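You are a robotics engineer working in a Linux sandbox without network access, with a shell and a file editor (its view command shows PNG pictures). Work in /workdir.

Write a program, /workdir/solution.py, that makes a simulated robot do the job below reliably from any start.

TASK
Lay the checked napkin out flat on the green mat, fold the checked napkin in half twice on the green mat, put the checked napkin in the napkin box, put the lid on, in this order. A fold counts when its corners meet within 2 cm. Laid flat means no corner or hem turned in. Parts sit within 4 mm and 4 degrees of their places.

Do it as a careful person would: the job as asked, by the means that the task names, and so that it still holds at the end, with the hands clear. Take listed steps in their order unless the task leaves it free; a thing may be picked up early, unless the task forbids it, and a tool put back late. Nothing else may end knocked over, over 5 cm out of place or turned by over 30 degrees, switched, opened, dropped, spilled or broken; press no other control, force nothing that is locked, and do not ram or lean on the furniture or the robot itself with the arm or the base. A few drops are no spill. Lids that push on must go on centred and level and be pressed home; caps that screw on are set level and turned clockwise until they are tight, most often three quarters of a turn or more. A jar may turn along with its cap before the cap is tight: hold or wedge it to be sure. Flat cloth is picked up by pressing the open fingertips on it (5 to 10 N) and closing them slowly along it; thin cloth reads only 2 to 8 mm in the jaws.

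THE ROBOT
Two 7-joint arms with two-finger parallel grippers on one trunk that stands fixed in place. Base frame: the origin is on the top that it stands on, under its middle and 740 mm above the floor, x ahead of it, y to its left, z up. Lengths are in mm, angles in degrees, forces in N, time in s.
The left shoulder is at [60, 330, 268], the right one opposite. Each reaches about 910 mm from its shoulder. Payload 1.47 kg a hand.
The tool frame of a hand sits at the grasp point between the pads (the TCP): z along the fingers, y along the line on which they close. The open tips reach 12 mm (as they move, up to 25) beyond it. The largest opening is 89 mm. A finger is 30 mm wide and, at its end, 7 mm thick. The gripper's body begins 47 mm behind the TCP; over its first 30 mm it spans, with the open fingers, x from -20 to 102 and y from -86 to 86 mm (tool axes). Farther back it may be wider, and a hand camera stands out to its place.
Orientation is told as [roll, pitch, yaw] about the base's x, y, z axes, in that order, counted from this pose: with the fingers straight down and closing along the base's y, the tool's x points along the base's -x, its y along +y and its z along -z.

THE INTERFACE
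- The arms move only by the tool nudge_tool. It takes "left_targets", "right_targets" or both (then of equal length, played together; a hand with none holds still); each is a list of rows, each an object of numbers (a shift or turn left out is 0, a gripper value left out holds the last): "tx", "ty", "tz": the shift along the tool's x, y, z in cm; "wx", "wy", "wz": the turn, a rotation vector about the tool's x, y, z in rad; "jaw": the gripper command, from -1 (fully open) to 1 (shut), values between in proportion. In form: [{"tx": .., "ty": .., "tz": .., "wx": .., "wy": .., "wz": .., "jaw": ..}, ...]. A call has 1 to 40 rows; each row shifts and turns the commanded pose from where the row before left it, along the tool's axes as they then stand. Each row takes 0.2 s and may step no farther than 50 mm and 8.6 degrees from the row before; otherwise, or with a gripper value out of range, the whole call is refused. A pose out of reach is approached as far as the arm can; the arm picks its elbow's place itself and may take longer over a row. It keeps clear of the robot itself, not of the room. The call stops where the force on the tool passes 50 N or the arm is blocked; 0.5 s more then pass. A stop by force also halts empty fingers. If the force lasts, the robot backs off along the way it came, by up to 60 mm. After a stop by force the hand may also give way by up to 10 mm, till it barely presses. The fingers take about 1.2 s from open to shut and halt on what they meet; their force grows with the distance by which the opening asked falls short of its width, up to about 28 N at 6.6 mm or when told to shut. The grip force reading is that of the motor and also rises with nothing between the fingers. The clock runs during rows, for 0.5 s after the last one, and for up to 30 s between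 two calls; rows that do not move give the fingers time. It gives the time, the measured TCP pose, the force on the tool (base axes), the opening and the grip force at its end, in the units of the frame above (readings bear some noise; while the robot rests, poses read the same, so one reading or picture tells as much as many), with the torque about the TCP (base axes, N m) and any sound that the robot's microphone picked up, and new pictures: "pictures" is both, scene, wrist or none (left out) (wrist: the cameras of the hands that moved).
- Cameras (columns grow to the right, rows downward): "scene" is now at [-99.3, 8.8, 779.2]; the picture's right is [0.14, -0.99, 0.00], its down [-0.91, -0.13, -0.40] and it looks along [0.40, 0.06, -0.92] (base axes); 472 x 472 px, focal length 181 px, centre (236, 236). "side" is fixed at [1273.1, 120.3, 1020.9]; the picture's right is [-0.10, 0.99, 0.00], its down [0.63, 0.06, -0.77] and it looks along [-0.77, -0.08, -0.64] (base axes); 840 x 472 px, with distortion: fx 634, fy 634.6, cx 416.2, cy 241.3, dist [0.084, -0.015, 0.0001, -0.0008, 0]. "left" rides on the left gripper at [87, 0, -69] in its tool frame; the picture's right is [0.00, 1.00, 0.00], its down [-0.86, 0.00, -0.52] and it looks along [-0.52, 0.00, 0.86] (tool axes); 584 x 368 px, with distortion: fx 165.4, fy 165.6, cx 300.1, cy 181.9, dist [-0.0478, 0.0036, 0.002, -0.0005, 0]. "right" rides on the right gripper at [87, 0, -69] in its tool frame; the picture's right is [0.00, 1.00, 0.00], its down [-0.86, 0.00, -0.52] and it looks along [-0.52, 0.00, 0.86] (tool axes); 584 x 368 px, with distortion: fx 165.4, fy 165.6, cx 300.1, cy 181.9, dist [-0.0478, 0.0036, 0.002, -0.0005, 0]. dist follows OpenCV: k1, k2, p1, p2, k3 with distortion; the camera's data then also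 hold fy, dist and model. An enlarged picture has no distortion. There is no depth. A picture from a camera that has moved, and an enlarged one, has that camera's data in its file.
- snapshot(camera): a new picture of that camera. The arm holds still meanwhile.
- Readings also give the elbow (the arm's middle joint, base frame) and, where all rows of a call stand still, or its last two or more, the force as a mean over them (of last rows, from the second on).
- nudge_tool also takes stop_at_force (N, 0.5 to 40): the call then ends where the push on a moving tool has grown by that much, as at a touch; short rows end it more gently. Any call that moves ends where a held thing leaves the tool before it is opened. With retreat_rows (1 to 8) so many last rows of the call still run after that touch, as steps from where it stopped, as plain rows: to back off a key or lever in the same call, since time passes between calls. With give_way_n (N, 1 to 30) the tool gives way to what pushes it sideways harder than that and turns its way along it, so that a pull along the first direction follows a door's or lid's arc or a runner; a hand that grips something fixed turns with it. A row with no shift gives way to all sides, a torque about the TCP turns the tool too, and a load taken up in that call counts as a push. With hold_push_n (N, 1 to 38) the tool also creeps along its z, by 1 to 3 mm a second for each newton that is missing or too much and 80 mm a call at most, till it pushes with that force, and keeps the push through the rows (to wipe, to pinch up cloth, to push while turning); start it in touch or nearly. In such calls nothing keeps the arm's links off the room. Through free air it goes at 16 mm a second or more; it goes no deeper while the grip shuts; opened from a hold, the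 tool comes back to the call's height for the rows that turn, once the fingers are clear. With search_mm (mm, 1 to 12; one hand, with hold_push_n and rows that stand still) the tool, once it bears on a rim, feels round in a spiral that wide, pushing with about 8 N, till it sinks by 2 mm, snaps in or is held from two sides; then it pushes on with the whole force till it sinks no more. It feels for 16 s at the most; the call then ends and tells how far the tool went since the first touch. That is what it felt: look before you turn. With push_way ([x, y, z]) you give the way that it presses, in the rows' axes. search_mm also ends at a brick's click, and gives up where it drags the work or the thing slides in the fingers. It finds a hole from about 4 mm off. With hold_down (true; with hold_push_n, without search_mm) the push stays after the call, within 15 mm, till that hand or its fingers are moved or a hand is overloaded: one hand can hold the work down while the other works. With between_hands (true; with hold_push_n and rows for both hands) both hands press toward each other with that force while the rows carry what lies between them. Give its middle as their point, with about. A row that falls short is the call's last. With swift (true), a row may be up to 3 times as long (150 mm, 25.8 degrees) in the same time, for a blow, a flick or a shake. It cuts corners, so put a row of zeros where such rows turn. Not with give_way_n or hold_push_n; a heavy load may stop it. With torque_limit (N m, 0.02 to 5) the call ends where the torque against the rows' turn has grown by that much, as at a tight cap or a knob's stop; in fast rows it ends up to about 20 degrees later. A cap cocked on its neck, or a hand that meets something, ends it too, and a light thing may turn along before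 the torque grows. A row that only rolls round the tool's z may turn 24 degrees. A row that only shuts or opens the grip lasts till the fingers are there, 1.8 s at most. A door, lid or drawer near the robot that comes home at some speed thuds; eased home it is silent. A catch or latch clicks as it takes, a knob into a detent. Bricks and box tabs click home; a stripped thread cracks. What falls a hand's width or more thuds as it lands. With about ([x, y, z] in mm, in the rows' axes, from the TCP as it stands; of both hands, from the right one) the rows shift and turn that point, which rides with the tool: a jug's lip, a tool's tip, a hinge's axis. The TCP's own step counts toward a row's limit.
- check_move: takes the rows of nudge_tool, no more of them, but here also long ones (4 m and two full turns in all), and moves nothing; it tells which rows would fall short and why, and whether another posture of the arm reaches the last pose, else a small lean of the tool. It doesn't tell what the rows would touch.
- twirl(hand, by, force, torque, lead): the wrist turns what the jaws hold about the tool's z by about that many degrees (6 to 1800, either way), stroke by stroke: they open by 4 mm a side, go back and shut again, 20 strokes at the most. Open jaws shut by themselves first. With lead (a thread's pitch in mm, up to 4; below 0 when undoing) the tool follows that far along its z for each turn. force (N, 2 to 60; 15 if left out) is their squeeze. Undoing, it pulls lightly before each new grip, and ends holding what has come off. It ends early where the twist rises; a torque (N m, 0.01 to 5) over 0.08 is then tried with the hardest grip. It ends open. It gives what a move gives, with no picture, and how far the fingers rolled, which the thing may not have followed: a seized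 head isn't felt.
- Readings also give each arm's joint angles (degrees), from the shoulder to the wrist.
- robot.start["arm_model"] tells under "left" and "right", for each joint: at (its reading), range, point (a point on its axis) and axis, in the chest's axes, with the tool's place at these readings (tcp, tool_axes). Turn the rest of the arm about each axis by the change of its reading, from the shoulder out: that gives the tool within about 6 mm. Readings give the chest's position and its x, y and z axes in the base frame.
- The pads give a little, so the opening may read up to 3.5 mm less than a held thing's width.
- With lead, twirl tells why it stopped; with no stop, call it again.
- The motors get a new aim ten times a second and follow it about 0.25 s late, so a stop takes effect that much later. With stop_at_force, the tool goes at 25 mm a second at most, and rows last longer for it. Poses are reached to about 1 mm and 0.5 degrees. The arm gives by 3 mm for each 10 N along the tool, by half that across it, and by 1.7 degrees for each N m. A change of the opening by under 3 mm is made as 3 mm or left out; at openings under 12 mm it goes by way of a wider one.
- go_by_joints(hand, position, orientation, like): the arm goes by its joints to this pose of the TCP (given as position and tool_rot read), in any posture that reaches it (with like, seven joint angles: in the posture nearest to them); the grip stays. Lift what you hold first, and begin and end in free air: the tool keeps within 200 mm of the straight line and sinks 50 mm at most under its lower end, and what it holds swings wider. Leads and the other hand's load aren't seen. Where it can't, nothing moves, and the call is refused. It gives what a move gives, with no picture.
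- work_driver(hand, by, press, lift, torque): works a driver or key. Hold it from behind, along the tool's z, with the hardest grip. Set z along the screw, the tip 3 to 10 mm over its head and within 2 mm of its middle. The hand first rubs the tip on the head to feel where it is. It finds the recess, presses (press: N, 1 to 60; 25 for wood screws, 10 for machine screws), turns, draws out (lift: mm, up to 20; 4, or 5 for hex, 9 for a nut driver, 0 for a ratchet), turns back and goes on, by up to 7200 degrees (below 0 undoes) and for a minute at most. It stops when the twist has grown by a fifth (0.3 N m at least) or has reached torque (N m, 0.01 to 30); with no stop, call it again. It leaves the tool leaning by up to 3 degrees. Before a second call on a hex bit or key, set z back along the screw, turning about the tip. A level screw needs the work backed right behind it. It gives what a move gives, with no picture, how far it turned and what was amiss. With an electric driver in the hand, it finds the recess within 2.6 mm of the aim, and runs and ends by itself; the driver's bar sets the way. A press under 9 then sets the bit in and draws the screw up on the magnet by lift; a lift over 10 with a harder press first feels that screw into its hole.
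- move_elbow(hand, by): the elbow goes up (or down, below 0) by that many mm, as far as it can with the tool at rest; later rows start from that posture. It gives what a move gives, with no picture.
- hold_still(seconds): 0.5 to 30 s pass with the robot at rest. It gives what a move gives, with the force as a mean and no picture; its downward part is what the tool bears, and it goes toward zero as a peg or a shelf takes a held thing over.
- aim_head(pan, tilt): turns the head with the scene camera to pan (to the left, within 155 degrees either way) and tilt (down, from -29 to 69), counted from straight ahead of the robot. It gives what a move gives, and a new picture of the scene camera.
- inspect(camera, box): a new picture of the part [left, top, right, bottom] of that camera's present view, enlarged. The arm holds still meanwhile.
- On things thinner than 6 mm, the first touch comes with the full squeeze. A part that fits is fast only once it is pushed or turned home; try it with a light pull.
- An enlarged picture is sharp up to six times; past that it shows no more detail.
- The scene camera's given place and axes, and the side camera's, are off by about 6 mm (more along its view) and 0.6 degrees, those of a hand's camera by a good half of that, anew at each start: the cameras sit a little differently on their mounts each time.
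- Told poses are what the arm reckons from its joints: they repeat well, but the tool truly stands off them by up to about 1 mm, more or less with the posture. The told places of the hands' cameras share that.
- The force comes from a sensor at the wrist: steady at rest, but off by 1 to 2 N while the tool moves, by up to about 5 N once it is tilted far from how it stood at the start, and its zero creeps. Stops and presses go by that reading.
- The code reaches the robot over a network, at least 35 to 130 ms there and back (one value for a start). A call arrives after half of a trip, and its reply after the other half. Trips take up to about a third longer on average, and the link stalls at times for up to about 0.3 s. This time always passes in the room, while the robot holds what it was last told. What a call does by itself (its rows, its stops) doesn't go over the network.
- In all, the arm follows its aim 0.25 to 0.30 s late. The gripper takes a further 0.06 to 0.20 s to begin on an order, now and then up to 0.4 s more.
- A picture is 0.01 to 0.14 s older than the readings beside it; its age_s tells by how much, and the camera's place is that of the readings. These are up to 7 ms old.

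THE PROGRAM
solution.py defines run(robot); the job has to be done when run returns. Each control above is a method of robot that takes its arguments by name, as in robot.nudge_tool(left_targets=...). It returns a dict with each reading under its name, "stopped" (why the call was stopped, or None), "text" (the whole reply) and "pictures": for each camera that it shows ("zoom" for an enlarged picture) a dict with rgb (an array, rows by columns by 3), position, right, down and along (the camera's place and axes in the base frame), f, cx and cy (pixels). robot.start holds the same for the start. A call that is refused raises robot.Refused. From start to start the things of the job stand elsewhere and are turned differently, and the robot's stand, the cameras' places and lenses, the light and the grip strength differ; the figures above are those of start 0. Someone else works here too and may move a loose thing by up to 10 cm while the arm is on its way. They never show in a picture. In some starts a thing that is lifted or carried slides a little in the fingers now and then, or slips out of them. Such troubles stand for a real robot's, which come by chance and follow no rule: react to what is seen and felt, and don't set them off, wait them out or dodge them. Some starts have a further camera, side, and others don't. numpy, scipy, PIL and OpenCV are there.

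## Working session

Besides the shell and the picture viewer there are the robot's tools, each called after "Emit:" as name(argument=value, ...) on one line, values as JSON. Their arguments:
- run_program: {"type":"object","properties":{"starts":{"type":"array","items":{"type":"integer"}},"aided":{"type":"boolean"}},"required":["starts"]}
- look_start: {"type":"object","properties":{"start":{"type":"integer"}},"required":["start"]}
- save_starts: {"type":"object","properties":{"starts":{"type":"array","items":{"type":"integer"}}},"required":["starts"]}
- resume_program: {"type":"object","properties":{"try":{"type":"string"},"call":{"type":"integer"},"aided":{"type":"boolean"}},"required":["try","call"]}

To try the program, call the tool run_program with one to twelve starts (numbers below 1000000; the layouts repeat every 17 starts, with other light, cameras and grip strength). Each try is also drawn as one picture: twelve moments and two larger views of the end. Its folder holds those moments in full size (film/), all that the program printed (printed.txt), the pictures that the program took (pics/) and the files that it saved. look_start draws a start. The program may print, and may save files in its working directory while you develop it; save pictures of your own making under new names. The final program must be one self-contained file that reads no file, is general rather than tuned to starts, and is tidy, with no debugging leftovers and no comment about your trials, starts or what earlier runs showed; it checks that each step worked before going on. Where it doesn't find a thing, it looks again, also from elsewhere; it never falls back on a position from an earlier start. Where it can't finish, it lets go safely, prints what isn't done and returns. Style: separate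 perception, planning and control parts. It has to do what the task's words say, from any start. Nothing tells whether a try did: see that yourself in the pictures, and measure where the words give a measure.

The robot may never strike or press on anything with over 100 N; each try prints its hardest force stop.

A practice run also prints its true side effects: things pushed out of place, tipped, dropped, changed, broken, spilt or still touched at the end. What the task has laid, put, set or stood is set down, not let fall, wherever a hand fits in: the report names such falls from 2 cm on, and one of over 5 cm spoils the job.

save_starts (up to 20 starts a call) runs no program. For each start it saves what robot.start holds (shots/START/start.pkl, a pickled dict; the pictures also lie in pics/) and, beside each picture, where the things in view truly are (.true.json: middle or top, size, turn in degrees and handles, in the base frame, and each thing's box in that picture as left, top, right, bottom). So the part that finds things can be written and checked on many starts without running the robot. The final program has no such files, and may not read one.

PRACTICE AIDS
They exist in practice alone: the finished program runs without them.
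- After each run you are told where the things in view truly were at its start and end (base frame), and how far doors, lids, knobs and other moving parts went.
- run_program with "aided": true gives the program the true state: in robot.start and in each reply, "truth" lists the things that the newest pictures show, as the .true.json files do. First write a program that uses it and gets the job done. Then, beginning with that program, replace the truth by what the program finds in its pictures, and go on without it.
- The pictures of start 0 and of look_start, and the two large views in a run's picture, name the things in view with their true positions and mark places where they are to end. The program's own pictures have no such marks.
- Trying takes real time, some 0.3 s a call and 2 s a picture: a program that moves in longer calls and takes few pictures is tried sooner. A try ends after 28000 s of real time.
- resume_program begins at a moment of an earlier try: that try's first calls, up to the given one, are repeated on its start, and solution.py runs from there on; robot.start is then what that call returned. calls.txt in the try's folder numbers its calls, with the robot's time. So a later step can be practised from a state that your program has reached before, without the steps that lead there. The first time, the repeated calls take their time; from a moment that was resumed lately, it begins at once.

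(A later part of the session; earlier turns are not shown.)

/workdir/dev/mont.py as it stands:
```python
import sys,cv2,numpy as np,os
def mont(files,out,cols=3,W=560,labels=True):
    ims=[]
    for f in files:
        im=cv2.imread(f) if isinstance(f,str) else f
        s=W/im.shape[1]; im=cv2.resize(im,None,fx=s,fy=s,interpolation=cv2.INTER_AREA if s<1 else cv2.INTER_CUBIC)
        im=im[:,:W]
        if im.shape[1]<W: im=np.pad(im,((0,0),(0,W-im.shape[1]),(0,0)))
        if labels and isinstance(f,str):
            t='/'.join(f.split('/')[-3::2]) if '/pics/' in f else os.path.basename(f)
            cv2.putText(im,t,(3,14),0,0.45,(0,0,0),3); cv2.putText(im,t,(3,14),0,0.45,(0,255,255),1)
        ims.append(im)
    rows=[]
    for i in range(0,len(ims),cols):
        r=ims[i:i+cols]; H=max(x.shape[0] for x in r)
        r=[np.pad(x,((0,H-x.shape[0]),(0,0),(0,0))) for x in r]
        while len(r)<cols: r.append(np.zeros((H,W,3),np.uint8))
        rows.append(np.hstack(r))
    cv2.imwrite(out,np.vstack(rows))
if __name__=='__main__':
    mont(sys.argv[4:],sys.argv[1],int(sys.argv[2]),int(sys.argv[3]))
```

Emit:
run_program(starts=[0,3,4,7,14,15], aided=true)

```text
start 0: the program ran to its end; ended at 570 s after 282 calls; force stops 1, the hardest at 50 N; side effects: gift napkin is still touched; picture: runs/020_start0/film.png
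truly, at the start (base frame, mm): checked napkin middle [336.0, -126.0, 21.0], its own corners [[425.0, -151.0, 1.0], [345.0, -53.0, 2.0], [364.0, -71.0, 24.0], [273.0, -226.0, 24.0]], 20% lying open; green mat top [265.0, -100.0, 0.0], turned 90.0 degrees; napkin box top [253.0, 158.0, 4.0], turned -163.0 degrees; napkin box middle [253.0, 158.0, 20.0], turned -163.0 degrees; bow lid middle [307.0, -322.0, 22.0], turned -24.0 degrees
truly, at the end (base frame, mm): checked napkin middle [270.0, -21.0, 4.0], its own corners [[111.0, 73.0, 7.0], [134.0, -166.0, 7.0], [444.0, -145.0, 3.0], [380.0, 111.0, 1.0]], 79% lying open; green mat top [265.0, -100.0, 0.0], turned 90.0 degrees; napkin box top [313.0, 365.0, 4.0], turned 180.0 degrees; napkin box middle [313.0, 365.0, 20.0], turned 180.0 degrees; bow lid middle [388.0, -405.0, 22.0], turned 0.0 degrees
Traceback (most recent call last):
  File "solution.py", line 1351, in run
    try: (experiment if 'experiment' in globals() else _run)(DEV.wrap(robot))
         ~~~~~~~~~~~~~~~~~~~~~~~~~~~~~~~~~~~~~~~~~~~~~~~~~~~^^^^^^^^^^^^^^^^^
  File "solution.py", line 1289, in run
    job.lay_flat()
    ~~~~~~~~~~~~^^
  File "solution.py", line 1283, in lay_flat
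    raise GiveUp('the napkin would not lie flat')
<run_path>.GiveUp: the napkin would not lie flat

start 3: the program ran to its end; ended at 412 s after 210 calls; force stops 0; side effects: gift napkin is still touched; picture: runs/020_start3/film.png
truly, at the start (base frame, mm): checked napkin middle [316.0, 19.0, 19.0], its own corners [[391.0, -25.0, 1.0], [338.0, 65.0, 1.0], [356.0, 58.0, 36.0], [243.0, -88.0, 6.0]], 22% lying open; green mat top [315.0, 0.0, 0.0], turned 90.0 degrees; napkin box top [345.0, 248.0, 4.0], turned -158.0 degrees; napkin box middle [345.0, 248.0, 20.0], turned -158.0 degrees; bow lid middle [368.0, -260.0, 22.0], turned -38.0 degrees
truly, at the end (base frame, mm): checked napkin middle [341.0, 36.0, 5.0], its own corners [[268.0, 184.0, 1.0], [282.0, 42.0, 1.0], [314.0, -162.0, 7.0], [423.0, -83.0, 2.0]], 54% lying open; green mat top [315.0, 0.0, 0.0], turned 90.0 degrees; napkin box top [339.0, 385.0, 4.0], turned -180.0 degrees; napkin box middle [339.0, 385.0, 20.0], turned -180.0 degrees; bow lid middle [441.0, -384.0, 22.0], turned 0.0 degrees
e "solution.py", line 1282, in lay_flat
    self.set_cloth_down()
    ~~~~~~~~~~~~~~~~~~~^^
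  File "solution.py", line 1236, in set_cloth_down
    self.arms.move([over, {hand: pose_at(pose, TIP + 12, pose[3]) for hand, pose in over.items()}],
    ~~~~~~~~~~~~~~^^^^^^^^^^^^^^^^^^^^^^^^^^^^^^^^^^^^^^^^^^^^^^^^^^^^^^^^^^^^^^^^^^^^^^^^^^^^^^^^^
                   step=25, may_stop=True)
                   ^^^^^^^^^^^^^^^^^^^^^^^
  File "solution.py", line 975, in move
    raise Setback('the hands would come too close to each other')
<run_path>.Setback: the hands would come too close to each other

start 4: the program ran to its end; ended at 54 s after 36 calls; force stops 0; side effects: none; picture: runs/020_start4/film.png
truly, at the start (base frame, mm): checked napkin middle [270.0, 39.0, 20.0], its own corners [[358.0, 31.0, 5.0], [271.0, 86.0, 1.0], [282.0, 94.0, 1.0], [211.0, -85.0, 1.0]], 21% lying open; green mat top [265.0, 50.0, 0.0], turned 90.0 degrees; napkin box top [288.0, 306.0, 4.0], turned -10.0 degrees; napkin box middle [288.0, 306.0, 20.0], turned -10.0 degrees; bow lid middle [280.0, -213.0, 22.0], turned -101.0 degrees
truly, at the end (base frame, mm): checked napkin middle [270.0, 39.0, 20.0], its own corners [[358.0, 31.0, 5.0], [271.0, 86.0, 1.0], [282.0, 94.0, 1.0], [211.0, -85.0, 1.0]], 21% lying open; green mat top [265.0, 50.0, 0.0], turned 90.0 degrees; napkin box top [288.0, 306.0, 4.0], turned -10.0 degrees; napkin box middle [288.0, 306.0, 20.0], turned -10.0 degrees; bow lid middle [280.0, -213.0, 22.0], turned -101.0 degrees; teal t-shirt middle [119.0, -523.0, 36.0], its own corners (two of the hem, then the upper outer ends) [[115.0, -444.0, 5.0], [123.0, -516.0, 5.0], [21.0, -572.0, 5.0], [196.0, -468.0, 5.0]], the middle of its top edge [96.0, -607.0, 9.0], 20% lying open; washing tub middle [110.0, -520.0, 35.0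], turned 180.0 degrees
le "solution.py", line 1351, in run
    try: (experiment if 'experiment' in globals() else _run)(DEV.wrap(robot))
         ~~~~~~~~~~~~~~~~~~~~~~~~~~~~~~~~~~~~~~~~~~~~~~~~~~~^^^^^^^^^^^^^^^^^
  File "solution.py", line 1288, in run
    job.clear_mat()
    ~~~~~~~~~~~~~^^
  File "solution.py", line 1210, in clear_mat
    self.calibrate('lid')
    ~~~~~~~~~~~~~~^^^^^^^
  File "solution.py", line 1144, in calibrate
    block = self.locate(name, hand)
  File "solution.py", line 1138, in locate
    raise Setback(f'the {name} could not be measured')
<run_path>.Setback: the lid could not be measured

start 7: the program ran to its end; ended at 552 s after 282 calls; force stops 0; side effects: gift napkin is still touched; picture: runs/020_start7/film.png
truly, at the start (base frame, mm): checked napkin middle [375.0, -5.0, 21.0], its own corners [[469.0, -28.0, 4.0], [386.0, 41.0, 1.0], [404.0, 44.0, 28.0], [352.0, -124.0, 5.0]], 22% lying open; green mat top [415.0, 0.0, 0.0], turned 90.0 degrees; napkin box top [516.0, 263.0, 4.0], turned -10.0 degrees; napkin box middle [516.0, 263.0, 20.0], turned -10.0 degrees; bow lid middle [467.0, -303.0, 22.0], turned 89.0 degrees
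truly, at the end (base frame, mm): checked napkin middle [370.0, 72.0, 5.0], its own corners [[397.0, 216.0, 1.0], [479.0, -85.0, 4.0], [256.0, -75.0, 2.0], [278.0, 209.0, 1.0]], 64% lying open; green mat top [415.0, 0.0, 0.0], turned 90.0 degrees; napkin box top [510.0, 385.0, 4.0], turned 0.0 degrees; napkin box middle [510.0, 385.0, 20.0], turned 0.0 degrees; bow lid middle [540.0, -385.0, 22.0], turned 90.0 degrees
Traceback (most recent call last):
  File "solution.py", line 1351, in run
    try: (experiment if 'experiment' in globals() else _run)(DEV.wrap(robot))
         ~~~~~~~~~~~~~~~~~~~~~~~~~~~~~~~~~~~~~~~~~~~~~~~~~~~^^^^^^^^^^^^^^^^^
  File "solution.py", line 1289, in run
    job.lay_flat()
    ~~~~~~~~~~~~^^
  File "solution.py", line 1283, in lay_flat
    raise GiveUp('the napkin would not lie flat')
<run_path>.GiveUp: the napkin would not lie flat

start 14: the program ran to its end; ended at 513 s after 258 calls; force stops 0; side effects: gift napkin is still touched; picture: runs/020_start14/film.png
truly, at the start (base frame, mm): checked napkin middle [410.0, -187.0, 19.0], its own corners [[499.0, -215.0, 1.0], [413.0, -126.0, 1.0], [421.0, -163.0, 52.0], [374.0, -323.0, 3.0]], 25% lying open; green mat top [415.0, -150.0, 0.0], turned 90.0 degrees; napkin box top [431.0, 63.0, 4.0], turned -30.0 degrees; napkin box middle [431.0, 63.0, 20.0], turned -30.0 degrees; bow lid middle [411.0, -434.0, 22.0], turned 27.0 degrees
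truly, at the end (base frame, mm): checked napkin middle [361.0, -94.0, 8.0], its own corners [[411.0, 98.0, 13.0], [416.0, -167.0, 2.0], [322.0, -296.0, 4.0], [433.0, -111.0, 1.0]], 35% lying open; green mat top [415.0, -150.0, 0.0], turned 90.0 degrees; napkin box top [440.0, 317.0, 4.0], turned 0.0 degrees; napkin box middle [440.0, 317.0, 20.0], turned 0.0 degrees; bow lid middle [540.0, -456.0, 22.0], turned 0.0 degrees
Traceback (most recent call last):
  File "solution.py", line 1351, in run
    try: (experiment if 'experiment' in globals() else _run)(DEV.wrap(robot))
         ~~~~~~~~~~~~~~~~~~~~~~~~~~~~~~~~~~~~~~~~~~~~~~~~~~~^^^^^^^^^^^^^^^^^
  File "solution.py", line 1289, in run
    job.lay_flat()
    ~~~~~~~~~~~~^^
  File "solution.py", line 1283, in lay_flat
    raise GiveUp('the napkin would not lie flat')
<run_path>.GiveUp: the napkin would not lie flat

start 15: the program ran to its end; ended at 535 s after 262 calls; force stops 1, the hardest at 50 N; side effects: gift napkin is still touched; picture: runs/020_start15/film.png
truly, at the start (base frame, mm): checked napkin middle [538.0, -164.0, 21.0], its own corners [[619.0, -196.0, 7.0], [552.0, -105.0, 1.0], [579.0, -123.0, 8.0], [471.0, -268.0, 2.0]], 21% lying open; green mat top [465.0, -200.0, 0.0], turned 90.0 degrees; napkin box top [453.0, 89.0, 4.0], turned 167.0 degrees; napkin box middle [453.0, 89.0, 20.0], turned 167.0 degrees; bow lid middle [510.0, -434.0, 22.0], turned 98.0 degrees
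truly, at the end (base frame, mm): checked napkin middle [405.0, -26.0, 11.0], its own corners [[420.0, -163.0, 0.0], [420.0, 113.0, 18.0], [286.0, -53.0, 19.0], [382.0, 89.0, 1.0]], 29% lying open; green mat top [465.0, -200.0, 0.0], turned 90.0 degrees; napkin box top [441.0, 264.0, 4.0], turned -180.0 degrees; napkin box middle [441.0, 264.0, 20.0], turned -180.0 degrees; bow lid middle [593.0, -506.0, 22.0], turned 90.0 degrees
Traceback (most recent call last):
  File "solution.py", line 1351, in run
    try: (experiment if 'experiment' in globals() else _run)(DEV.wrap(robot))
         ~~~~~~~~~~~~~~~~~~~~~~~~~~~~~~~~~~~~~~~~~~~~~~~~~~~^^^^^^^^^^^^^^^^^
  File "solution.py", line 1289, in run
    job.lay_flat()
    ~~~~~~~~~~~~^^
  File "solution.py", line 1283, in lay_flat
    raise GiveUp('the napkin would not lie flat')
<run_path>.GiveUp: the napkin would not lie flat
```

```bash
cd /workdir; for s in 7; do grep -E "NOTE|!" runs/020_start$s/log.txt | cut -c1-230 | sed 's/array//g' | head -70; done; python3 dev/mont.py v/m.png 5 380 runs/020_start7/top_*.png
```

```text
  NOTE locate box True Block(centre=([518.9, 260.4]), yaw=np.float64(79.83550656859997), side=np.float64(198.67803600995003), top=40.0, foot=0.0)
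  NOTE calibrate box (Block(centre=([518.1, 261.6]), yaw=np.float64(79.00874430559944), side=np.float64(203.28375909797663), top=40.0, foot=0.0), ([ 0.4,  0. , -5.9,  0.5,  0.4, -0.9]))
  NOTE locate lid True Block(centre=([ 466.1, -301.2]), yaw=np.float64(-0.6823704566112383), side=np.float64(207.01278455348205), top=24.0, foot=0.0)
  NOTE calibrate lid (Block(centre=([ 465.9, -303.5]), yaw=np.float64(-1.1007159761329017), side=np.float64(211.92851256650644), top=24.0, foot=0.0), ([ 2.6,  2. , -6.4,  0. ,  0.2, -0.4]))
  NOTE mat Mat(low=([ 189., -300.]), high=([639., 297.]))
  NOTE locate box False Block(centre=([510., 265.]), yaw=np.float64(78.0), side=202.0, top=40.0, foot=0.0)
  NOTE locate box False Block(centre=([510., 260.]), yaw=np.float64(78.0), side=202.0, top=40.0, foot=0.0)
  NOTE locate box True Block(centre=([517.7, 261.4]), yaw=np.float64(78.87676863240122), side=np.float64(203.25086739710306), top=40.0, foot=0.0)
  NOTE parking box 10 10 [0.02, 0.01, 0.02, 0.02, 0.02, 0.02, 0.01, 0.01, 0.01, 0.01]
  NOTE locate box False Block(centre=([510., 265.]), yaw=np.float64(78.0), side=202.0, top=40.0, foot=0.0)
  NOTE locate box True Block(centre=([517.7, 261.3]), yaw=np.float64(78.84937941527619), side=np.float64(203.22508313421756), top=40.0, foot=0.0)
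  NOTE locate box True Block(centre=([511.2, 383.8]), yaw=np.float64(88.78127644767744), side=np.float64(202.54396575223015), top=40.0, foot=0.0)
  NOTE parking lid 10 0 [0.11, 0.09, 0.12, 0.07, 0.12, 0.06, 0.13, 0.14, 0.15, 0.15]
  NOTE locate lid True Block(centre=([ 465.9, -303.4]), yaw=np.float64(-1.0939866559307116), side=np.float64(211.9644211326178), top=24.0, foot=0.0)
  NOTE locate lid True Block(centre=([ 539.1, -385.4]), yaw=np.float64(-0.17159657039763765), side=np.float64(211.63055154957607), top=24.0, foot=0.0)
  NOTE STAGE unfold call 65
  NOTE flat? [150.7 168.6 145.5 151.4] stray 25.0 short 17.3 skew 2.5 area 153.0
  NOTE plan hang
  NOTE STAGE unfold call 79
  NOTE flat? [181.2 350.6 135.2 306.8] stray 19.8 short 30.9 skew 168.1 area 207.7
  NOTE plan spread 380 turn -4 course [1. 0.] (-360, 305)
  NOTE SETBACK the fingers are empty
  NOTE STAGE unfold call 89
  NOTE flat? [167.3 309.7 149.4 324.4] stray 18.0 short 35.7 skew 155.7 area 204.1
  NOTE plan spread 274.0 turn -15 course [1. 0.] (-360, 305)
  NOTE SETBACK the fingers are empty
  NOTE STAGE unfold call 99
  NOTE flat? [160.9 312.2 156.1 325.5] stray 17.6 short 35.0 skew 160.5 area 206.1
  NOTE plan spread 380 turn -8 course [1. 0.] (-360, 305)
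  NOTE SETBACK the fingers are empty
  NOTE STAGE unfold call 109
  NOTE flat? [157.5 285.8 157.6 341.6] stray 17.0 short 33.2 skew 135.5 area 205.4
  NOTE plan spread 380 turn -13 course [1. 0.] (-360, 305)
    ! stopped in row 15 (right hand): the force on the tool changed by as much as was asked; the commanded pose now lies on the row's line, as far along as the tool got
  NOTE gap 294.6 -> 376.7
  NOTE STAGE unfold call 125
  NOTE flat? [245.9 484.5 265.1  92.8] stray 43.3 short 40.8 skew 1.8 area 227.2
  NOTE plan spread 274.0 turn -34 course [-1.  0.] (-360, 305)
  NOTE SETBACK the fingers are empty
    ! stopped in row 7 (right hand): the held thing left the tool; the commanded pose is now the measured one
  NOTE STAGE unfold call 135
  NOTE flat? [378.1 532.  248.7  10.2] stray 44.3 short 109.8 skew 132.2 area 219.8
  NOTE plan hang
  NOTE SETBACK the fingers are empty
  NOTE STAGE unfold call 143
  NOTE flat? [322.8 516.8 246.9  61.4] stray 43.1 short 101.1 skew 93.0 area 222.8
  NOTE plan spread 380 turn 20 course [1. 0.] (-360, 305)
  NOTE SETBACK the fingers are empty
  NOTE STAGE unfold call 151
  NOTE flat? [309.2 512.4 244.8  78. ] stray 43.7 short 95.8 skew 86.9 area 224.1
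  NOTE plan spread 274.0 turn 67 course [-1.  0.] (-360, 305)
    ! stopped in row 9 (left hand): the force on the tool changed by as much as was asked; the commanded pose now lies on the row's line, as far along as the tool got
  NOTE gap 187.1 -> 225.5
  NOTE STAGE unfold call 167
  NOTE flat? [266.3 283.8 250.6 252.3] stray 28.0 short 17.6 skew 87.9 area 259.8
  NOTE plan spread 274.0 turn -99 course [-1.  0.] (-360, 305)
  NOTE SETBACK the fingers are empty
  NOTE STAGE unfold call 175
  NOTE flat? [247.7 299.1 266.5 242.7] stray 26.9 short 19.2 skew 61.3 area 261.4
  NOTE plan spread 274.0 turn 80 course [1. 0.] (-360, 305)
    ! stopped in row 4 (left hand): the force on the tool changed by as much as was asked; the commanded pose now lies on the row's line, as far along as the tool got
  NOTE gap 265.6 -> 273.8
  NOTE STAGE unfold call 191
  NOTE flat? [315.7 296.3 303.5 299.8] stray 12.1 short 3.8 skew 17.0 area 304.5
  NOTE plan spread 274.0 turn 0 course [-1.  0.] (-360, 305)
  NOTE SETBACK the fingers are empty
  NOTE STAGE unfold call 201
  NOTE flat? [291.2 305.2 315.2 281.5] stray 12.0 short 11.3 skew 41.0 area 297.2
  NOTE plan hang
  NOTE STAGE unfold call 215
```

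View /workdir/v/m.png

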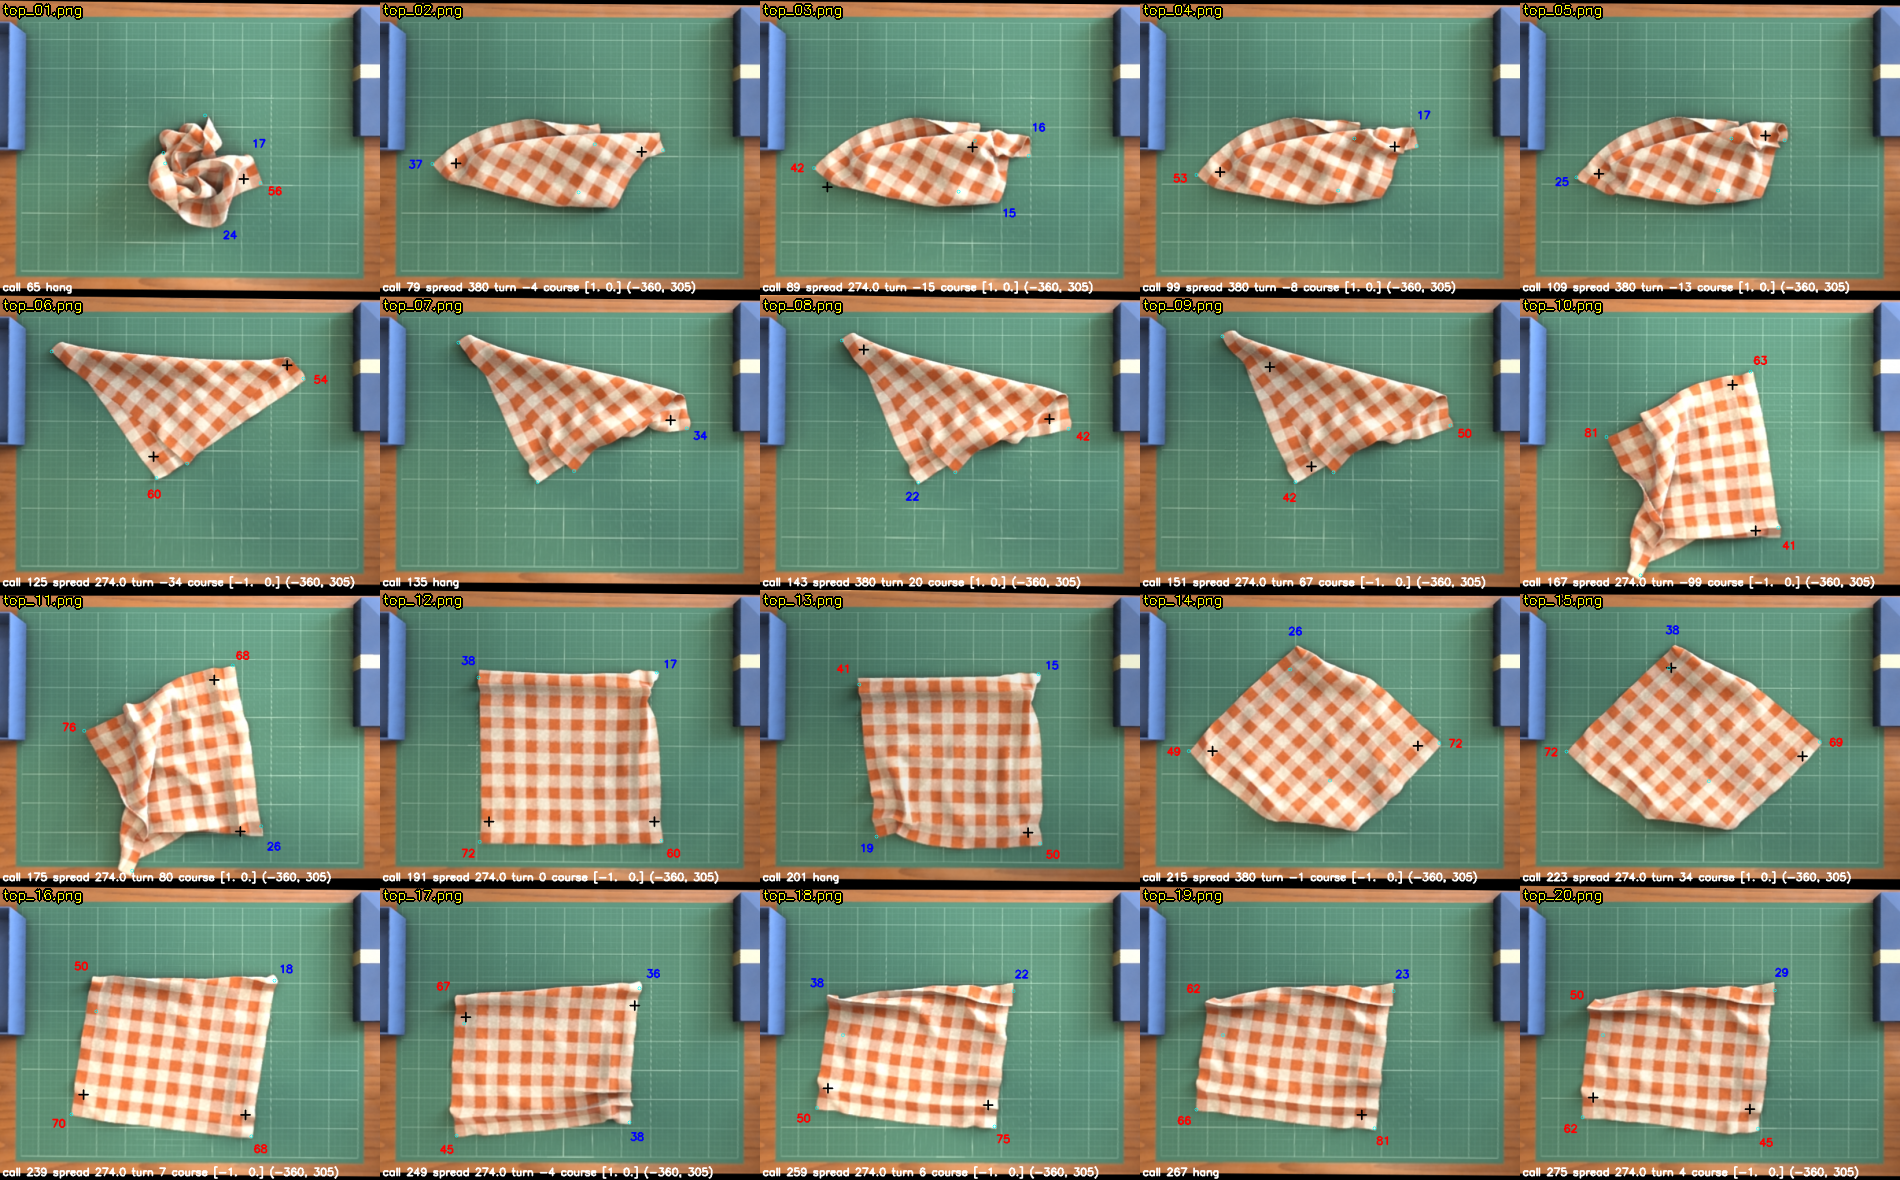

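```bash
cd /workdir; sed -n '/^\[80 /,/^\[88 /p;/^\[192 /,/^\[199 /p;/^\[240 /,/^\[246 /p' runs/020_start7/log.txt | cut -c1-260; for s in 0 3 7 14 15; do grep -B1 "fingers are empty" runs/020_start$s/log.txt | grep -oE " o[0-9.]+ g[0-9]+" | tr -d '\n'; echo; done
```

```text
[80 269s c126.5] nudge 14  l:[386.8 193.6 109.9] [ 0.2 -0.1 93.7] F[0.1, 0.2, 0.0] o29.5 g0 j[13, 4, -66] r:[ 407.1 -126.1  109.5] [  0.    0.2 -86.2] F[0.5, 0.3, 0.2] o30.1 g0 j[-6, 0, -63]
[81 272s c127.7] nudge 3  l:[386.8 194.6  26.6] [ 0.3 -0.1 93.8] F[0.2, 0.1, -0.4] o29.5 g0 j[13, -2, -62] r:[ 406.9 -126.    26.6] [ -0.1   0.2 -86.3] F[0.9, 0.8, 1.4] o30.1 g1 j[-5, 2, -65]
[82 276s c128.8] nudge 2 {'hold_push_n': 5} l:[387.8 194.2  25.8] [ 0.  -0.1 93.8] F[-1.3, 0.7, 6.7] o30.1 g0 j[13, -2, -62] r:[ 406.8 -125.7   26.4] [ -0.1   0.1 -86.3] F[-0.1, -0.2, 4.6] o30.1 g1 j[-5, 2, -65]
[83 302s c134.4] nudge 1 {'hold_push_n': 5} l:[387.8 193.9  25.4] [ 0.   0.  93.6] F[-0.6, 0.8, 4.9] o0.0 g0 j[13, -2, -62] r:[ 407.9 -124.9   29. ] [ -0.1   0.2 -86.2] F[0.2, 1.0, 4.1] o1.6 g25 j[-5, 2, -65]
  NOTE SETBACK the fingers are empty
[84 318s c137.9] nudge 14  l:[299.  481.1 258.6] [  -0.1    0.2 -179.8] F[-0.3, 0.4, -0.3] o0.0 g0 j[-5, -3, -29]
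[85 324s c139.3] nudge 3  r:[406.7 -91.3  35.2] [ -0.1   0.  -86.3] F[0.4, 0.1, 0.2] o1.6 g25 j[-3, 1, -60]
[86 331s c140.8] nudge 1  l:[299.  480.4 258.3] [  -0.2    0.2 -180. ] F[-0.1, 0.2, -0.3] o30.1 g0 j[-5, -4, -29] r:[406.9 -91.4  35.3] [ -0.1   0.  -86.4] F[0.6, 0.1, 0.2] o29.5 g0 j[-3, 1, -60]
[87 338s c144.4] nudge 15  l:[298.8 480.6 259.4] [  -0.1    0.2 -180. ] F[-0.2, 0.0, -0.2] o88.7 g0 j[-5, -4, -29] r:[319.3  -0.  368.4] [  0.1  12.1 179.8] F[0.7, 0.3, 0.3] o88.7 g0 j[19, -4, 54]
[88 340s c144.4] snaps  {'camera': 'right'}
[192 1124s c361.2] nudge 13  l:[268.6 137.9 110.5] [ 0.  -0.1 89.8] F[0.2, 0.4, -0.4] o30.4 g0 j[-36, -25, -29] r:[ 267.9 -148.1  110.4] [  0.2   0.  -90. ] F[0.4, 0.9, 0.0] o29.5 g0 j[-17, -12, -40]
[193 1126s c362.5] nudge 3  l:[268.5 138.7  27.7] [ 0.3  0.1 89.9] F[0.2, 0.5, -0.4] o30.4 g0 j[-45, -19, -35] r:[ 267.  -149.    27.6] [  0.1  -0.1 -90.1] F[0.5, 1.0, 0.5] o29.5 g0 j[-20, -10, -42]
[194 1130s c363.6] nudge 2 {'hold_push_n': 5} l:[269.  137.5  26.2] [ 0.1  0.2 89.9] F[-0.7, 1.5, 4.4] o30.4 g0 j[-45, -18, -35] r:[ 267.6 -148.5   25.9] [  0.1   0.  -90. ] F[-0.5, -0.3, 5.5] o30.1 g0 j[-20, -9, -42]
[195 1154s c369.2] nudge 1 {'hold_push_n': 5} l:[269.9 136.9  26.1] [-0.1  0.3 89.9] F[-0.3, 0.6, 7.4] o2.0 g25 j[-45, -18, -35] r:[ 267.9 -148.    25.7] [  0.1  -0.3 -90. ] F[1.0, 0.4, 3.2] o1.6 g0 j[-20, -10, -42]
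  NOTE SETBACK the fingers are empty
[196 1171s c372.7] nudge 14  r:[ 298.1 -482.   258.4] [ -0.3   0.  179.7] F[0.4, 1.2, 0.2] o0.0 g20 j[-30, -21, -10]
[197 1179s c374.4] nudge 4  l:[299.2  91.1  36.2] [ 0.2  0.  90. ] F[0.2, 0.1, 0.4] o2.0 g25 j[-46, -1, -44]
[198 1186s c376.0] nudge 1  l:[299.1  91.3  36.2] [ 0.2 -0.1 90. ] F[0.1, 0.7, -0.4] o30.1 g0 j[-46, -2, -44] r:[ 298.2 -481.5  258.3] [ -0.1   0.  179.8] F[0.1, 1.1, 0.0] o30.1 g0 j[-30, -21, -10]
[199 1194s c379.6] nudge 14  l:[300.1 480.6 260.4] [  -0.1   -0.1 -179.9] F[0.5, 0.0, -0.7] o88.7 g0 j[-41, -33, 3] r:[320.1  -1.6 370.8] [ -0.4  12.1 179.5] F[0.4, 0.6, 0.2] o88.4 g0 j[30, 1, 49]
[240 1489s c461.5] nudge 14  l:[306.3 182.3 109.2] [ 0.1  0.  83. ] F[0.0, 0.6, -0.3] o29.5 g0 j[-49, -35, -39] r:[270.9 -99.1 109.4] [  0.1  -0.3 -97.2] F[0.7, 0.9, 0.4] o30.1 g0 j[-6, -3, -33]
[241 1492s c462.7] nudge 3  l:[306.4 182.4  27.3] [ 0.1 -0.1 83.1] F[0.4, 0.5, -0.7] o29.5 g0 j[-64, -31, -44] r:[271.  -99.1  27.1] [  0.   -0.4 -97.2] F[0.3, 0.4, 0.4] o30.1 g0 j[-6, -1, -34]
[242 1496s c463.8] nudge 2 {'hold_push_n': 5} l:[307.1 181.9  26.2] [ 0.   0.  82.9] F[-1.6, 1.5, 7.9] o30.1 g0 j[-65, -30, -45] r:[271.4 -98.5  25.9] [  0.1  -0.2 -97.2] F[-0.3, -0.5, 6.1] o30.1 g0 j[-6, -1, -34]
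[243 1523s c469.4] nudge 1 {'hold_push_n': 5} l:[306.5 182.1  25.9] [-0.2  0.1 82.7] F[0.5, 0.2, 3.6] o2.3 g4 j[-65, -31, -45] r:[271.8 -98.3  25.7] [  0.3  -0.2 -97.1] F[-1.1, 0.7, 7.6] o2.0 g24 j[-6, -2, -34]
  NOTE SETBACK the fingers are empty
[244 1535s c471.8] nudge 15  l:[304.  263.4 150.8] [  0.1   0.  109.6] F[0.2, 0.4, -0.7] o0.4 g0 j[-40, -34, -27]
    ! stopped in row 7 (left hand): the held thing left the tool; the commanded pose is now the measured one
[245 1542s c473.1] nudge 3  r:[300.9 -89.8  38.3] [  0.1   0.3 -97.1] F[0.6, 0.4, 0.3] o2.0 g25 j[-7, 0, -38]
[246 1548s c474.5] nudge 1  l:[304.  263.4 150.7] [  0.1  -0.1 109.6] F[0.2, 0.2, -0.3] o29.5 g0 j[-40, -34, -27] r:[300.9 -89.7  39.2] [  0.1   0.3 -97.1] F[0.5, 0.7, 0.3] o30.1 g0 j[-7, 0, -38]
 o2.6 g8 o2.3 g6 o0.7 g0 o2.3 g5 o2.0 g27 o1.7 g27 o2.0 g6 o2.6 g5 o5.3 g4 o0.7 g1 o1.7 g28 o2.3 g8 o0.0 g28 o0.0 g22 o1.7 g9 o2.3 g5 o1.7 g28 o2.3 g7 o3.6 g8 o2.3 g4 o2.3 g3
 o2.9 g4 o2.0 g4 o2.0 g5 o0.3 g0 o1.7 g28 o0.0 g20 o1.2 g28 o4.1 g5 o0.0 g23 o2.0 g28 o0.0 g23 o2.0 g1 o1.2 g0 o1.7 g2 o0.0 g22 o0.0 g1 o0.0 g18 o0.0 g23 o2.3 g4 o2.3 g7 o2.0 g26 o2.0 g4
 o0.0 g0 o1.6 g25 o0.0 g19 o1.6 g26 o0.0 g20 o2.3 g25 o2.0 g25 o2.3 g4 o2.3 g4 o3.2 g3 o2.0 g3 o2.0 g6 o2.3 g5 o2.0 g25 o1.6 g0 o0.7 g0 o2.9 g3 o2.3 g4 o2.0 g24 o2.3 g4 o2.0 g9 o2.0 g7 o2.3 g8 o2.0 g4 o2.0 g8 o2.0 g10
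 o2.4 g9 o1.9 g5 o3.6 g6 o1.9 g5 o2.4 g6 o1.9 g26 o1.2 g2 o1.9 g4 o3.1 g4 o2.4 g5 o2.4 g10 o3.6 g6 o2.4 g3 o1.9 g27 o1.9 g27 o3.1 g8 o1.7 g0 o1.7 g27 o3.6 g3 o4.1 g6 o3.1 g8 o1.9 g27 o3.6 g7 o3.6 g8 o1.9 g4 o2.9 g6 o2.9 g7 o2.9 g6 o2.9 g4
 o0.0 g23 o1.6 g28 o2.0 g10 o2.4 g3 o2.0 g3 o2.4 g8 o2.0 g28 o4.8 g6 o1.2 g0 o0.0 g0 o1.6 g1 o2.0 g28 o2.8 g3 o5.6 g19 o2.4 g4 o3.2 g8 o2.0 g28 o1.6 g28 o2.8 g7 o1.6 g1 o1.6 g1 o1.2 g4
```

```bash
cd /workdir; for s in 0 3 4 14 15; do echo == $s; grep -E "NOTE (calib|locate|mat|park)|TRUE (napkin box|bow)" runs/020_start$s/log.txt | sed 's/array//g;s/np.float64//g;s/Block//;s/, top=.*foot=0.0//' | sed -E 's/([0-9]\.[0-9])[0-9]+/\1/g' | cut -c1-150 | uniq | head -22; done; grep -h -B2 -A1 "passed its limit" runs/020_start{0,15}/log.txt | cut -c1-250; ls runs/020_start4/pics/*.png | tail -12; python3 dev/mont.py v/m.png 3 584 $(ls runs/020_start4/pics/*_right.png | sed -n 2p) $(ls runs/020_start4/pics/*_left.png | sed -n 2p) $(ls runs/020_start7/pics/*_left.png | sed -n '2p;3p;7p;9p')
```

```text
== 0
  TRUE napkin box [253.0, 158.0, 20.0] -163.0 tilt 0 [0.0, 40.0]
  TRUE bow lid [307.0, -322.0, 22.0] -24.0 tilt 0 [0.0, 44.0]
  NOTE locate box True (centre=([254. , 155.2]), yaw=(17.5), side=(202.7))
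  NOTE calibrate box ((centre=([253.6, 158.3]), yaw=(17.6), side=(200.7)), ([-3. ,  2.1,  3.4, -0. , -0.2,  0.1]))
  NOTE locate lid True (centre=([ 310.9, -323.4]), yaw=(65.6), side=(211.9))
  NOTE calibrate lid ((centre=([ 307.6, -322.4]), yaw=(65.3), side=(212.3)), ([-1.6,  2. ,  1.4,  0.1,  0. , -0.3]))
  NOTE mat Mat(low=([  39., -399.]), high=([489., 198.]))
  NOTE locate box True (centre=([253.2, 158.2]), yaw=(17.7), side=(201.0))
  NOTE parking box 4 4 [0.0, 0.0, 0.0, 0.0]
  NOTE locate box True (centre=([253.4, 158.3]), yaw=(17.7), side=(201.4))
  TRUE napkin box [166.0, 116.0, 20.0] -164.0 tilt 0 [0.0, 40.0]
  NOTE locate box True (centre=([166.4, 116.1]), yaw=(16.6), side=(201.2))
  NOTE locate box True (centre=([166.5, 116.7]), yaw=(16.6), side=(201.1))
  TRUE napkin box [313.0, 365.0, 20.0] 180.0 tilt 0 [0.0, 40.0]
  NOTE locate box True (centre=([314.4, 366.2]), yaw=(0.4), side=(199.3))
  NOTE parking lid 4 0 [0.0, 0.0, 0.0, 0.0]
  NOTE locate lid True (centre=([ 307.5, -322.4]), yaw=(65.2), side=(211.9))
  TRUE bow lid [388.0, -405.0, 22.0] 0.0 tilt 0 [0.0, 44.0]
  NOTE locate lid True (centre=([ 389.1, -405.4]), yaw=(89.8), side=(212.0))
== 3
  TRUE napkin box [345.0, 248.0, 20.0] -158.0 tilt 0 [0.0, 40.0]
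  TRUE bow lid [368.0, -260.0, 22.0] -38.0 tilt 0 [0.0, 44.0]
  NOTE locate box True (centre=([349., 249.]), yaw=(22.0), side=(202.7))
  NOTE calibrate box ((centre=([344.5, 248.2]), yaw=(22.2), side=(204.0)), ([-0.7,  3.7, -0.6,  0.1, -0.6, -0.1]))
  NOTE locate lid True (centre=([ 364.6, -257.7]), yaw=(52.0), side=(212.8))
  NOTE calibrate lid ((centre=([ 368.4, -260. ]), yaw=(51.8), side=(212.1)), ([ 3.9, -1.3, -0.4, -0.2,  0.2, -0. ]))
  NOTE mat Mat(low=([  90., -300.]), high=([540., 300.]))
  NOTE locate box True (centre=([344.7, 248.2]), yaw=(22.2), side=(204.7))
  NOTE parking box 6 6 [0.0, 0.0, 0.0, 0.0, 0.0, 0.0]
  NOTE locate box True (centre=([344.4, 248. ]), yaw=(22.2), side=(204.8))
  TRUE napkin box [339.0, 385.0, 20.0] -180.0 tilt 0 [0.0, 40.0]
  NOTE locate box True (centre=([337.7, 385.5]), yaw=(0.7), side=(204.3))
  NOTE parking lid 6 0 [0.0, 0.0, 0.1, 0.0, 0.1, 0.0]
  NOTE locate lid True (centre=([ 368.1, -260.2]), yaw=(51.8), side=(212.2))
  TRUE bow lid [441.0, -384.0, 22.0] 0.0 tilt 0 [0.0, 44.0]
  NOTE locate lid True (centre=([ 440.6, -384.4]), yaw=(90.0), side=(211.9))
== 4
  TRUE napkin box [288.0, 306.0, 20.0] -10.0 tilt 0 [0.0, 40.0]
  TRUE bow lid [280.0, -213.0, 22.0] -101.0 tilt 0 [0.0, 44.0]
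  NOTE locate box True (centre=([290.7, 307.5]), yaw=(80.2), side=(201.7))
  NOTE calibrate box ((centre=([287.8, 306.7]), yaw=(79.9), side=(203.1)), ([-0.1, -0.4,  0.2,  0.5, -0. , -0.1]))
  NOTE locate lid False (centre=([ 285., -200.]), yaw=78.0, side=212.0)
== 14
  TRUE napkin box [431.0, 63.0, 20.0] -30.0 tilt 0 [0.0, 40.0]
  TRUE bow lid [411.0, -434.0, 22.0] 27.0 tilt 0 [0.0, 44.0]
  NOTE locate box True (centre=([431.9,  58.6]), yaw=(60.0), side=(201.7))
  NOTE calibrate box ((centre=([430.3,  60.8]), yaw=(60.3), side=(201.4)), ([-0.2,  2.4, -1.6,  0. , -0.1,  0.4]))
  NOTE locate lid True (centre=([ 412.2, -435.3]), yaw=(27.2), side=(205.4))
  NOTE calibrate lid ((centre=([ 410.3, -432.5]), yaw=(27.2), side=(210.6)), ([-2.9,  3.7, -6.2,  0.2, -0.2, -0.2]))
  NOTE mat Mat(low=([ 192., -447.]), high=([639., 147.]))
  NOTE locate box True (centre=([430.7,  60.8]), yaw=(60.4), side=(203.6))
  NOTE parking box 10 10 [0.0, 0.0, 0.0, 0.0, 0.0, 0.0, 0.0, 0.0, 0.0, 0.0]
  NOTE locate box True (centre=([430.7,  60.9]), yaw=(60.4), side=(203.8))
  TRUE napkin box [440.0, 317.0, 20.0] 0.0 tilt 0 [0.0, 40.0]
  NOTE locate box True (centre=([439. , 315.5]), yaw=(90.9), side=(201.1))
  NOTE parking lid 10 0 [0.0, 0.0, 0.0, 0.0, 0.0, 0.0, 0.0, 0.0, 0.0, 0.0]
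  NOTE locate lid True (centre=([ 410.3, -433. ]), yaw=(27.1), side=(210.7))
  TRUE bow lid [540.0, -456.0, 22.0] 0.0 tilt 0 [0.0, 44.0]
  NOTE locate lid True (centre=([ 538.8, -454.7]), yaw=(-0.2), side=(211.2))
== 15
  TRUE napkin box [453.0, 89.0, 20.0] 167.0 tilt 0 [0.0, 40.0]
  TRUE bow lid [510.0, -434.0, 22.0] 98.0 tilt 0 [0.0, 44.0]
  NOTE locate box True (centre=([453.1,  85.9]), yaw=(76.6), side=(203.7))
  NOTE calibrate box ((centre=([453.4,  87.4]), yaw=(76.6), side=(202.4)), ([ 0. , -0.8,  1.2,  0.2,  0.2, -0. ]))
  NOTE locate lid True (centre=([ 514.3, -433.3]), yaw=(8.3), side=(207.9))
  NOTE calibrate lid ((centre=([ 510.1, -433.6]), yaw=(8.1), side=(211.9)), ([ 1.2,  4.2, -3.1,  0.1,  0.1, -0.2]))
  NOTE mat Mat(low=([ 240., -501.]), high=([693.,  99.]))
  NOTE locate box True (centre=([453.3,  87. ]), yaw=(76.4), side=(202.9))
  NOTE parking box 11 11 [0.0, 0.0, 0.0, 0.0, 0.0, 0.0, 0.0, 0.0, 0.0, 0.0, 0.0]
  NOTE locate box True (centre=([453.2,  87. ]), yaw=(76.5), side=(202.8))
  TRUE napkin box [441.0, 264.0, 20.0] -180.0 tilt 0 [0.0, 40.0]
  NOTE locate box True (centre=([442.8, 262.3]), yaw=(89.8), side=(201.4))
  NOTE parking lid 11 0 [0.0, 0.0, 0.0, 0.0, 0.0, 0.0, 0.0, 0.0, 0.0, 0.0, 0.0]
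  NOTE locate lid True (centre=([ 510.2, -433.5]), yaw=(8.1), side=(212.0))
  TRUE bow lid [593.0, -506.0, 22.0] 90.0 tilt 0 [0.0, 44.0]
  NOTE locate lid True (centre=([ 592.7, -505.7]), yaw=(0.0), side=(212.0))
  NOTE SETBACK the fingers are empty
[181 1061s c361.8] nudge 16  l:[322.8 268.  150.1] [  0.3   0.1 103.7] F[0.1, -0.1, 0.1] o0.7 g0 j[2, 1, -64]
    ! stopped in row 9 (left hand): the force on the tool passed its limit at 50 N (the readings are from after the stop); the commanded pose is now the measured one
[182 1066s c362.8] nudge 2  r:[ 245.7 -108.2   38.4] [   0.     0.4 -105.5] F[0.0, 0.0, -0.3] o1.7 g28 j[16, 7, -30]
--
  NOTE SETBACK the fingers are empty
[176 1062s c341.7] nudge 14  r:[ 338.7 -414.9  216.9] [   0.     0.6 -153.2] F[-0.3, -0.6, 0.9] o0.0 g23 j[-19, -12, -32]
    ! stopped in row 13 (left hand): the force on the tool passed its limit at 50 N (the readings are from after the stop); the commanded pose is now the measured one
[177 1070s c343.5] nudge 6  l:[426.2 -30.   38.1] [-0.2  0.1 91.4] F[-0.3, -0.3, 0.3] o2.0 g28 j[8, -6, -40]
runs/020_start4/pics/016_left.png
runs/020_start4/pics/019_left.png
runs/020_start4/pics/021_right.png
runs/020_start4/pics/024_scene.png
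runs/020_start4/pics/026_right.png
runs/020_start4/pics/028_scene.png
runs/020_start4/pics/030_right.png
runs/020_start4/pics/032_scene.png
runs/020_start4/pics/034_right.png
runs/020_start4/pics/036_scene.png
runs/020_start4/pics/038_right.png
runs/020_start4/pics/040_scene.png
```

View /workdir/v/m.png

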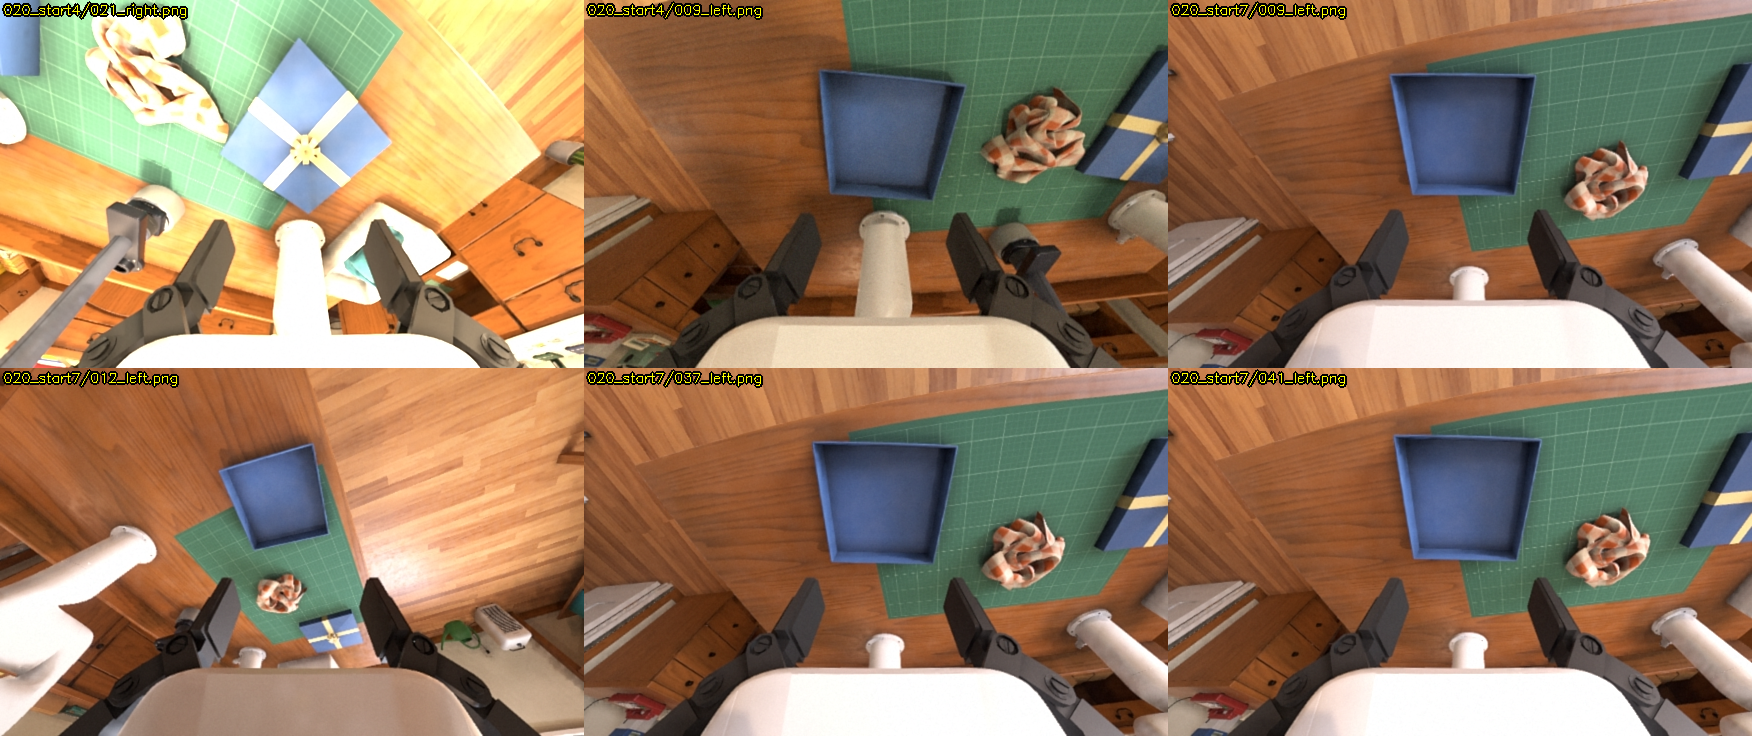

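```bash
cd /workdir; for s in 0 3 7 14 15; do echo == $s; grep -E "NOTE (gap|flat)|TRUE napkin \[" runs/020_start$s/log.txt | grep -A3 "NOTE gap 2[5-7]" | grep -v "^--" | cut -c1-170 | awk '/gap/{n=0} {n++; if(n!=2)print}' | head -9; done; ls runs/020_start7/peek*; python3 dev/mont.py v/m.png 3 600 runs/020_start7/peek_018*  runs/020_start7/top_12.png runs/020_start7/peek_023* runs/020_start7/top_16.png
```

```text
== 0
  NOTE gap 263.8 -> 289.3
  TRUE napkin [[223, 151, 17], [297, -115, 1], [345, -173, 1], [462, 26, 8]] open 0.65 top 33.0 d [277, 75, 231, 270, 347, 217]
  TRUE napkin [[199, 142, 15], [294, -129, 1], [341, -179, 1], [462, 23, 10]] open 0.68 top 33.0 d [288, 69, 236, 289, 351, 227]
  NOTE gap 255.9 -> 261.9
  TRUE napkin [[109, 72, 6], [133, -161, 11], [430, -152, 5], [378, 110, 1]] open 0.79 top 30.0 d [234, 297, 267, 272, 391, 365]
  NOTE flat? [279.6 309.8 252.1 318.5] stray 16.6 short 24.5 skew 28.5 area 288.2
== 3
== 7
  NOTE gap 265.6 -> 273.8
  TRUE napkin [[233, 154, 1], [517, 156, 1], [526, -152, 1], [235, -160, 3]] open 0.91 top 19.0 d [284, 308, 291, 314, 424, 424]
  NOTE flat? [315.7 296.3 303.5 299.8] stray 12.1 short 3.8 skew 17.0 area 304.5
  NOTE gap 273.4 -> 282.0
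  TRUE napkin [[450, 160, 1], [503, -148, 2], [234, -108, 1], [272, 203, 1]] open 0.82 top 18.0 d [313, 272, 313, 183, 344, 420]
  NOTE flat? [284.9 320.5 243.7 316.3] stray 4.1 short 6.2 skew 39.4 area 290.3
== 14
== 15
  NOTE gap 259.0 -> 329.1
  TRUE napkin [[338, -326, 15], [480, -118, 1], [375, 49, 30], [443, -80, 1]] open 0.32 top 30.0 d [252, 199, 149, 268, 377, 53]
  TRUE napkin [[296, -312, 21], [479, -117, 3], [345, 65, 38], [446, -76, 1]] open 0.36 top 38.0 d [268, 229, 177, 280, 381, 53]
runs/020_start7/peek_0117_laid_l.png
runs/020_start7/peek_0118_laid_r.png
runs/020_start7/peek_0159_laid_l.png
runs/020_start7/peek_0160_laid_r.png
runs/020_start7/peek_0183_laid_l.png
runs/020_start7/peek_0184_laid_r.png
runs/020_start7/peek_0231_laid_l.png
runs/020_start7/peek_0232_laid_r.png
```

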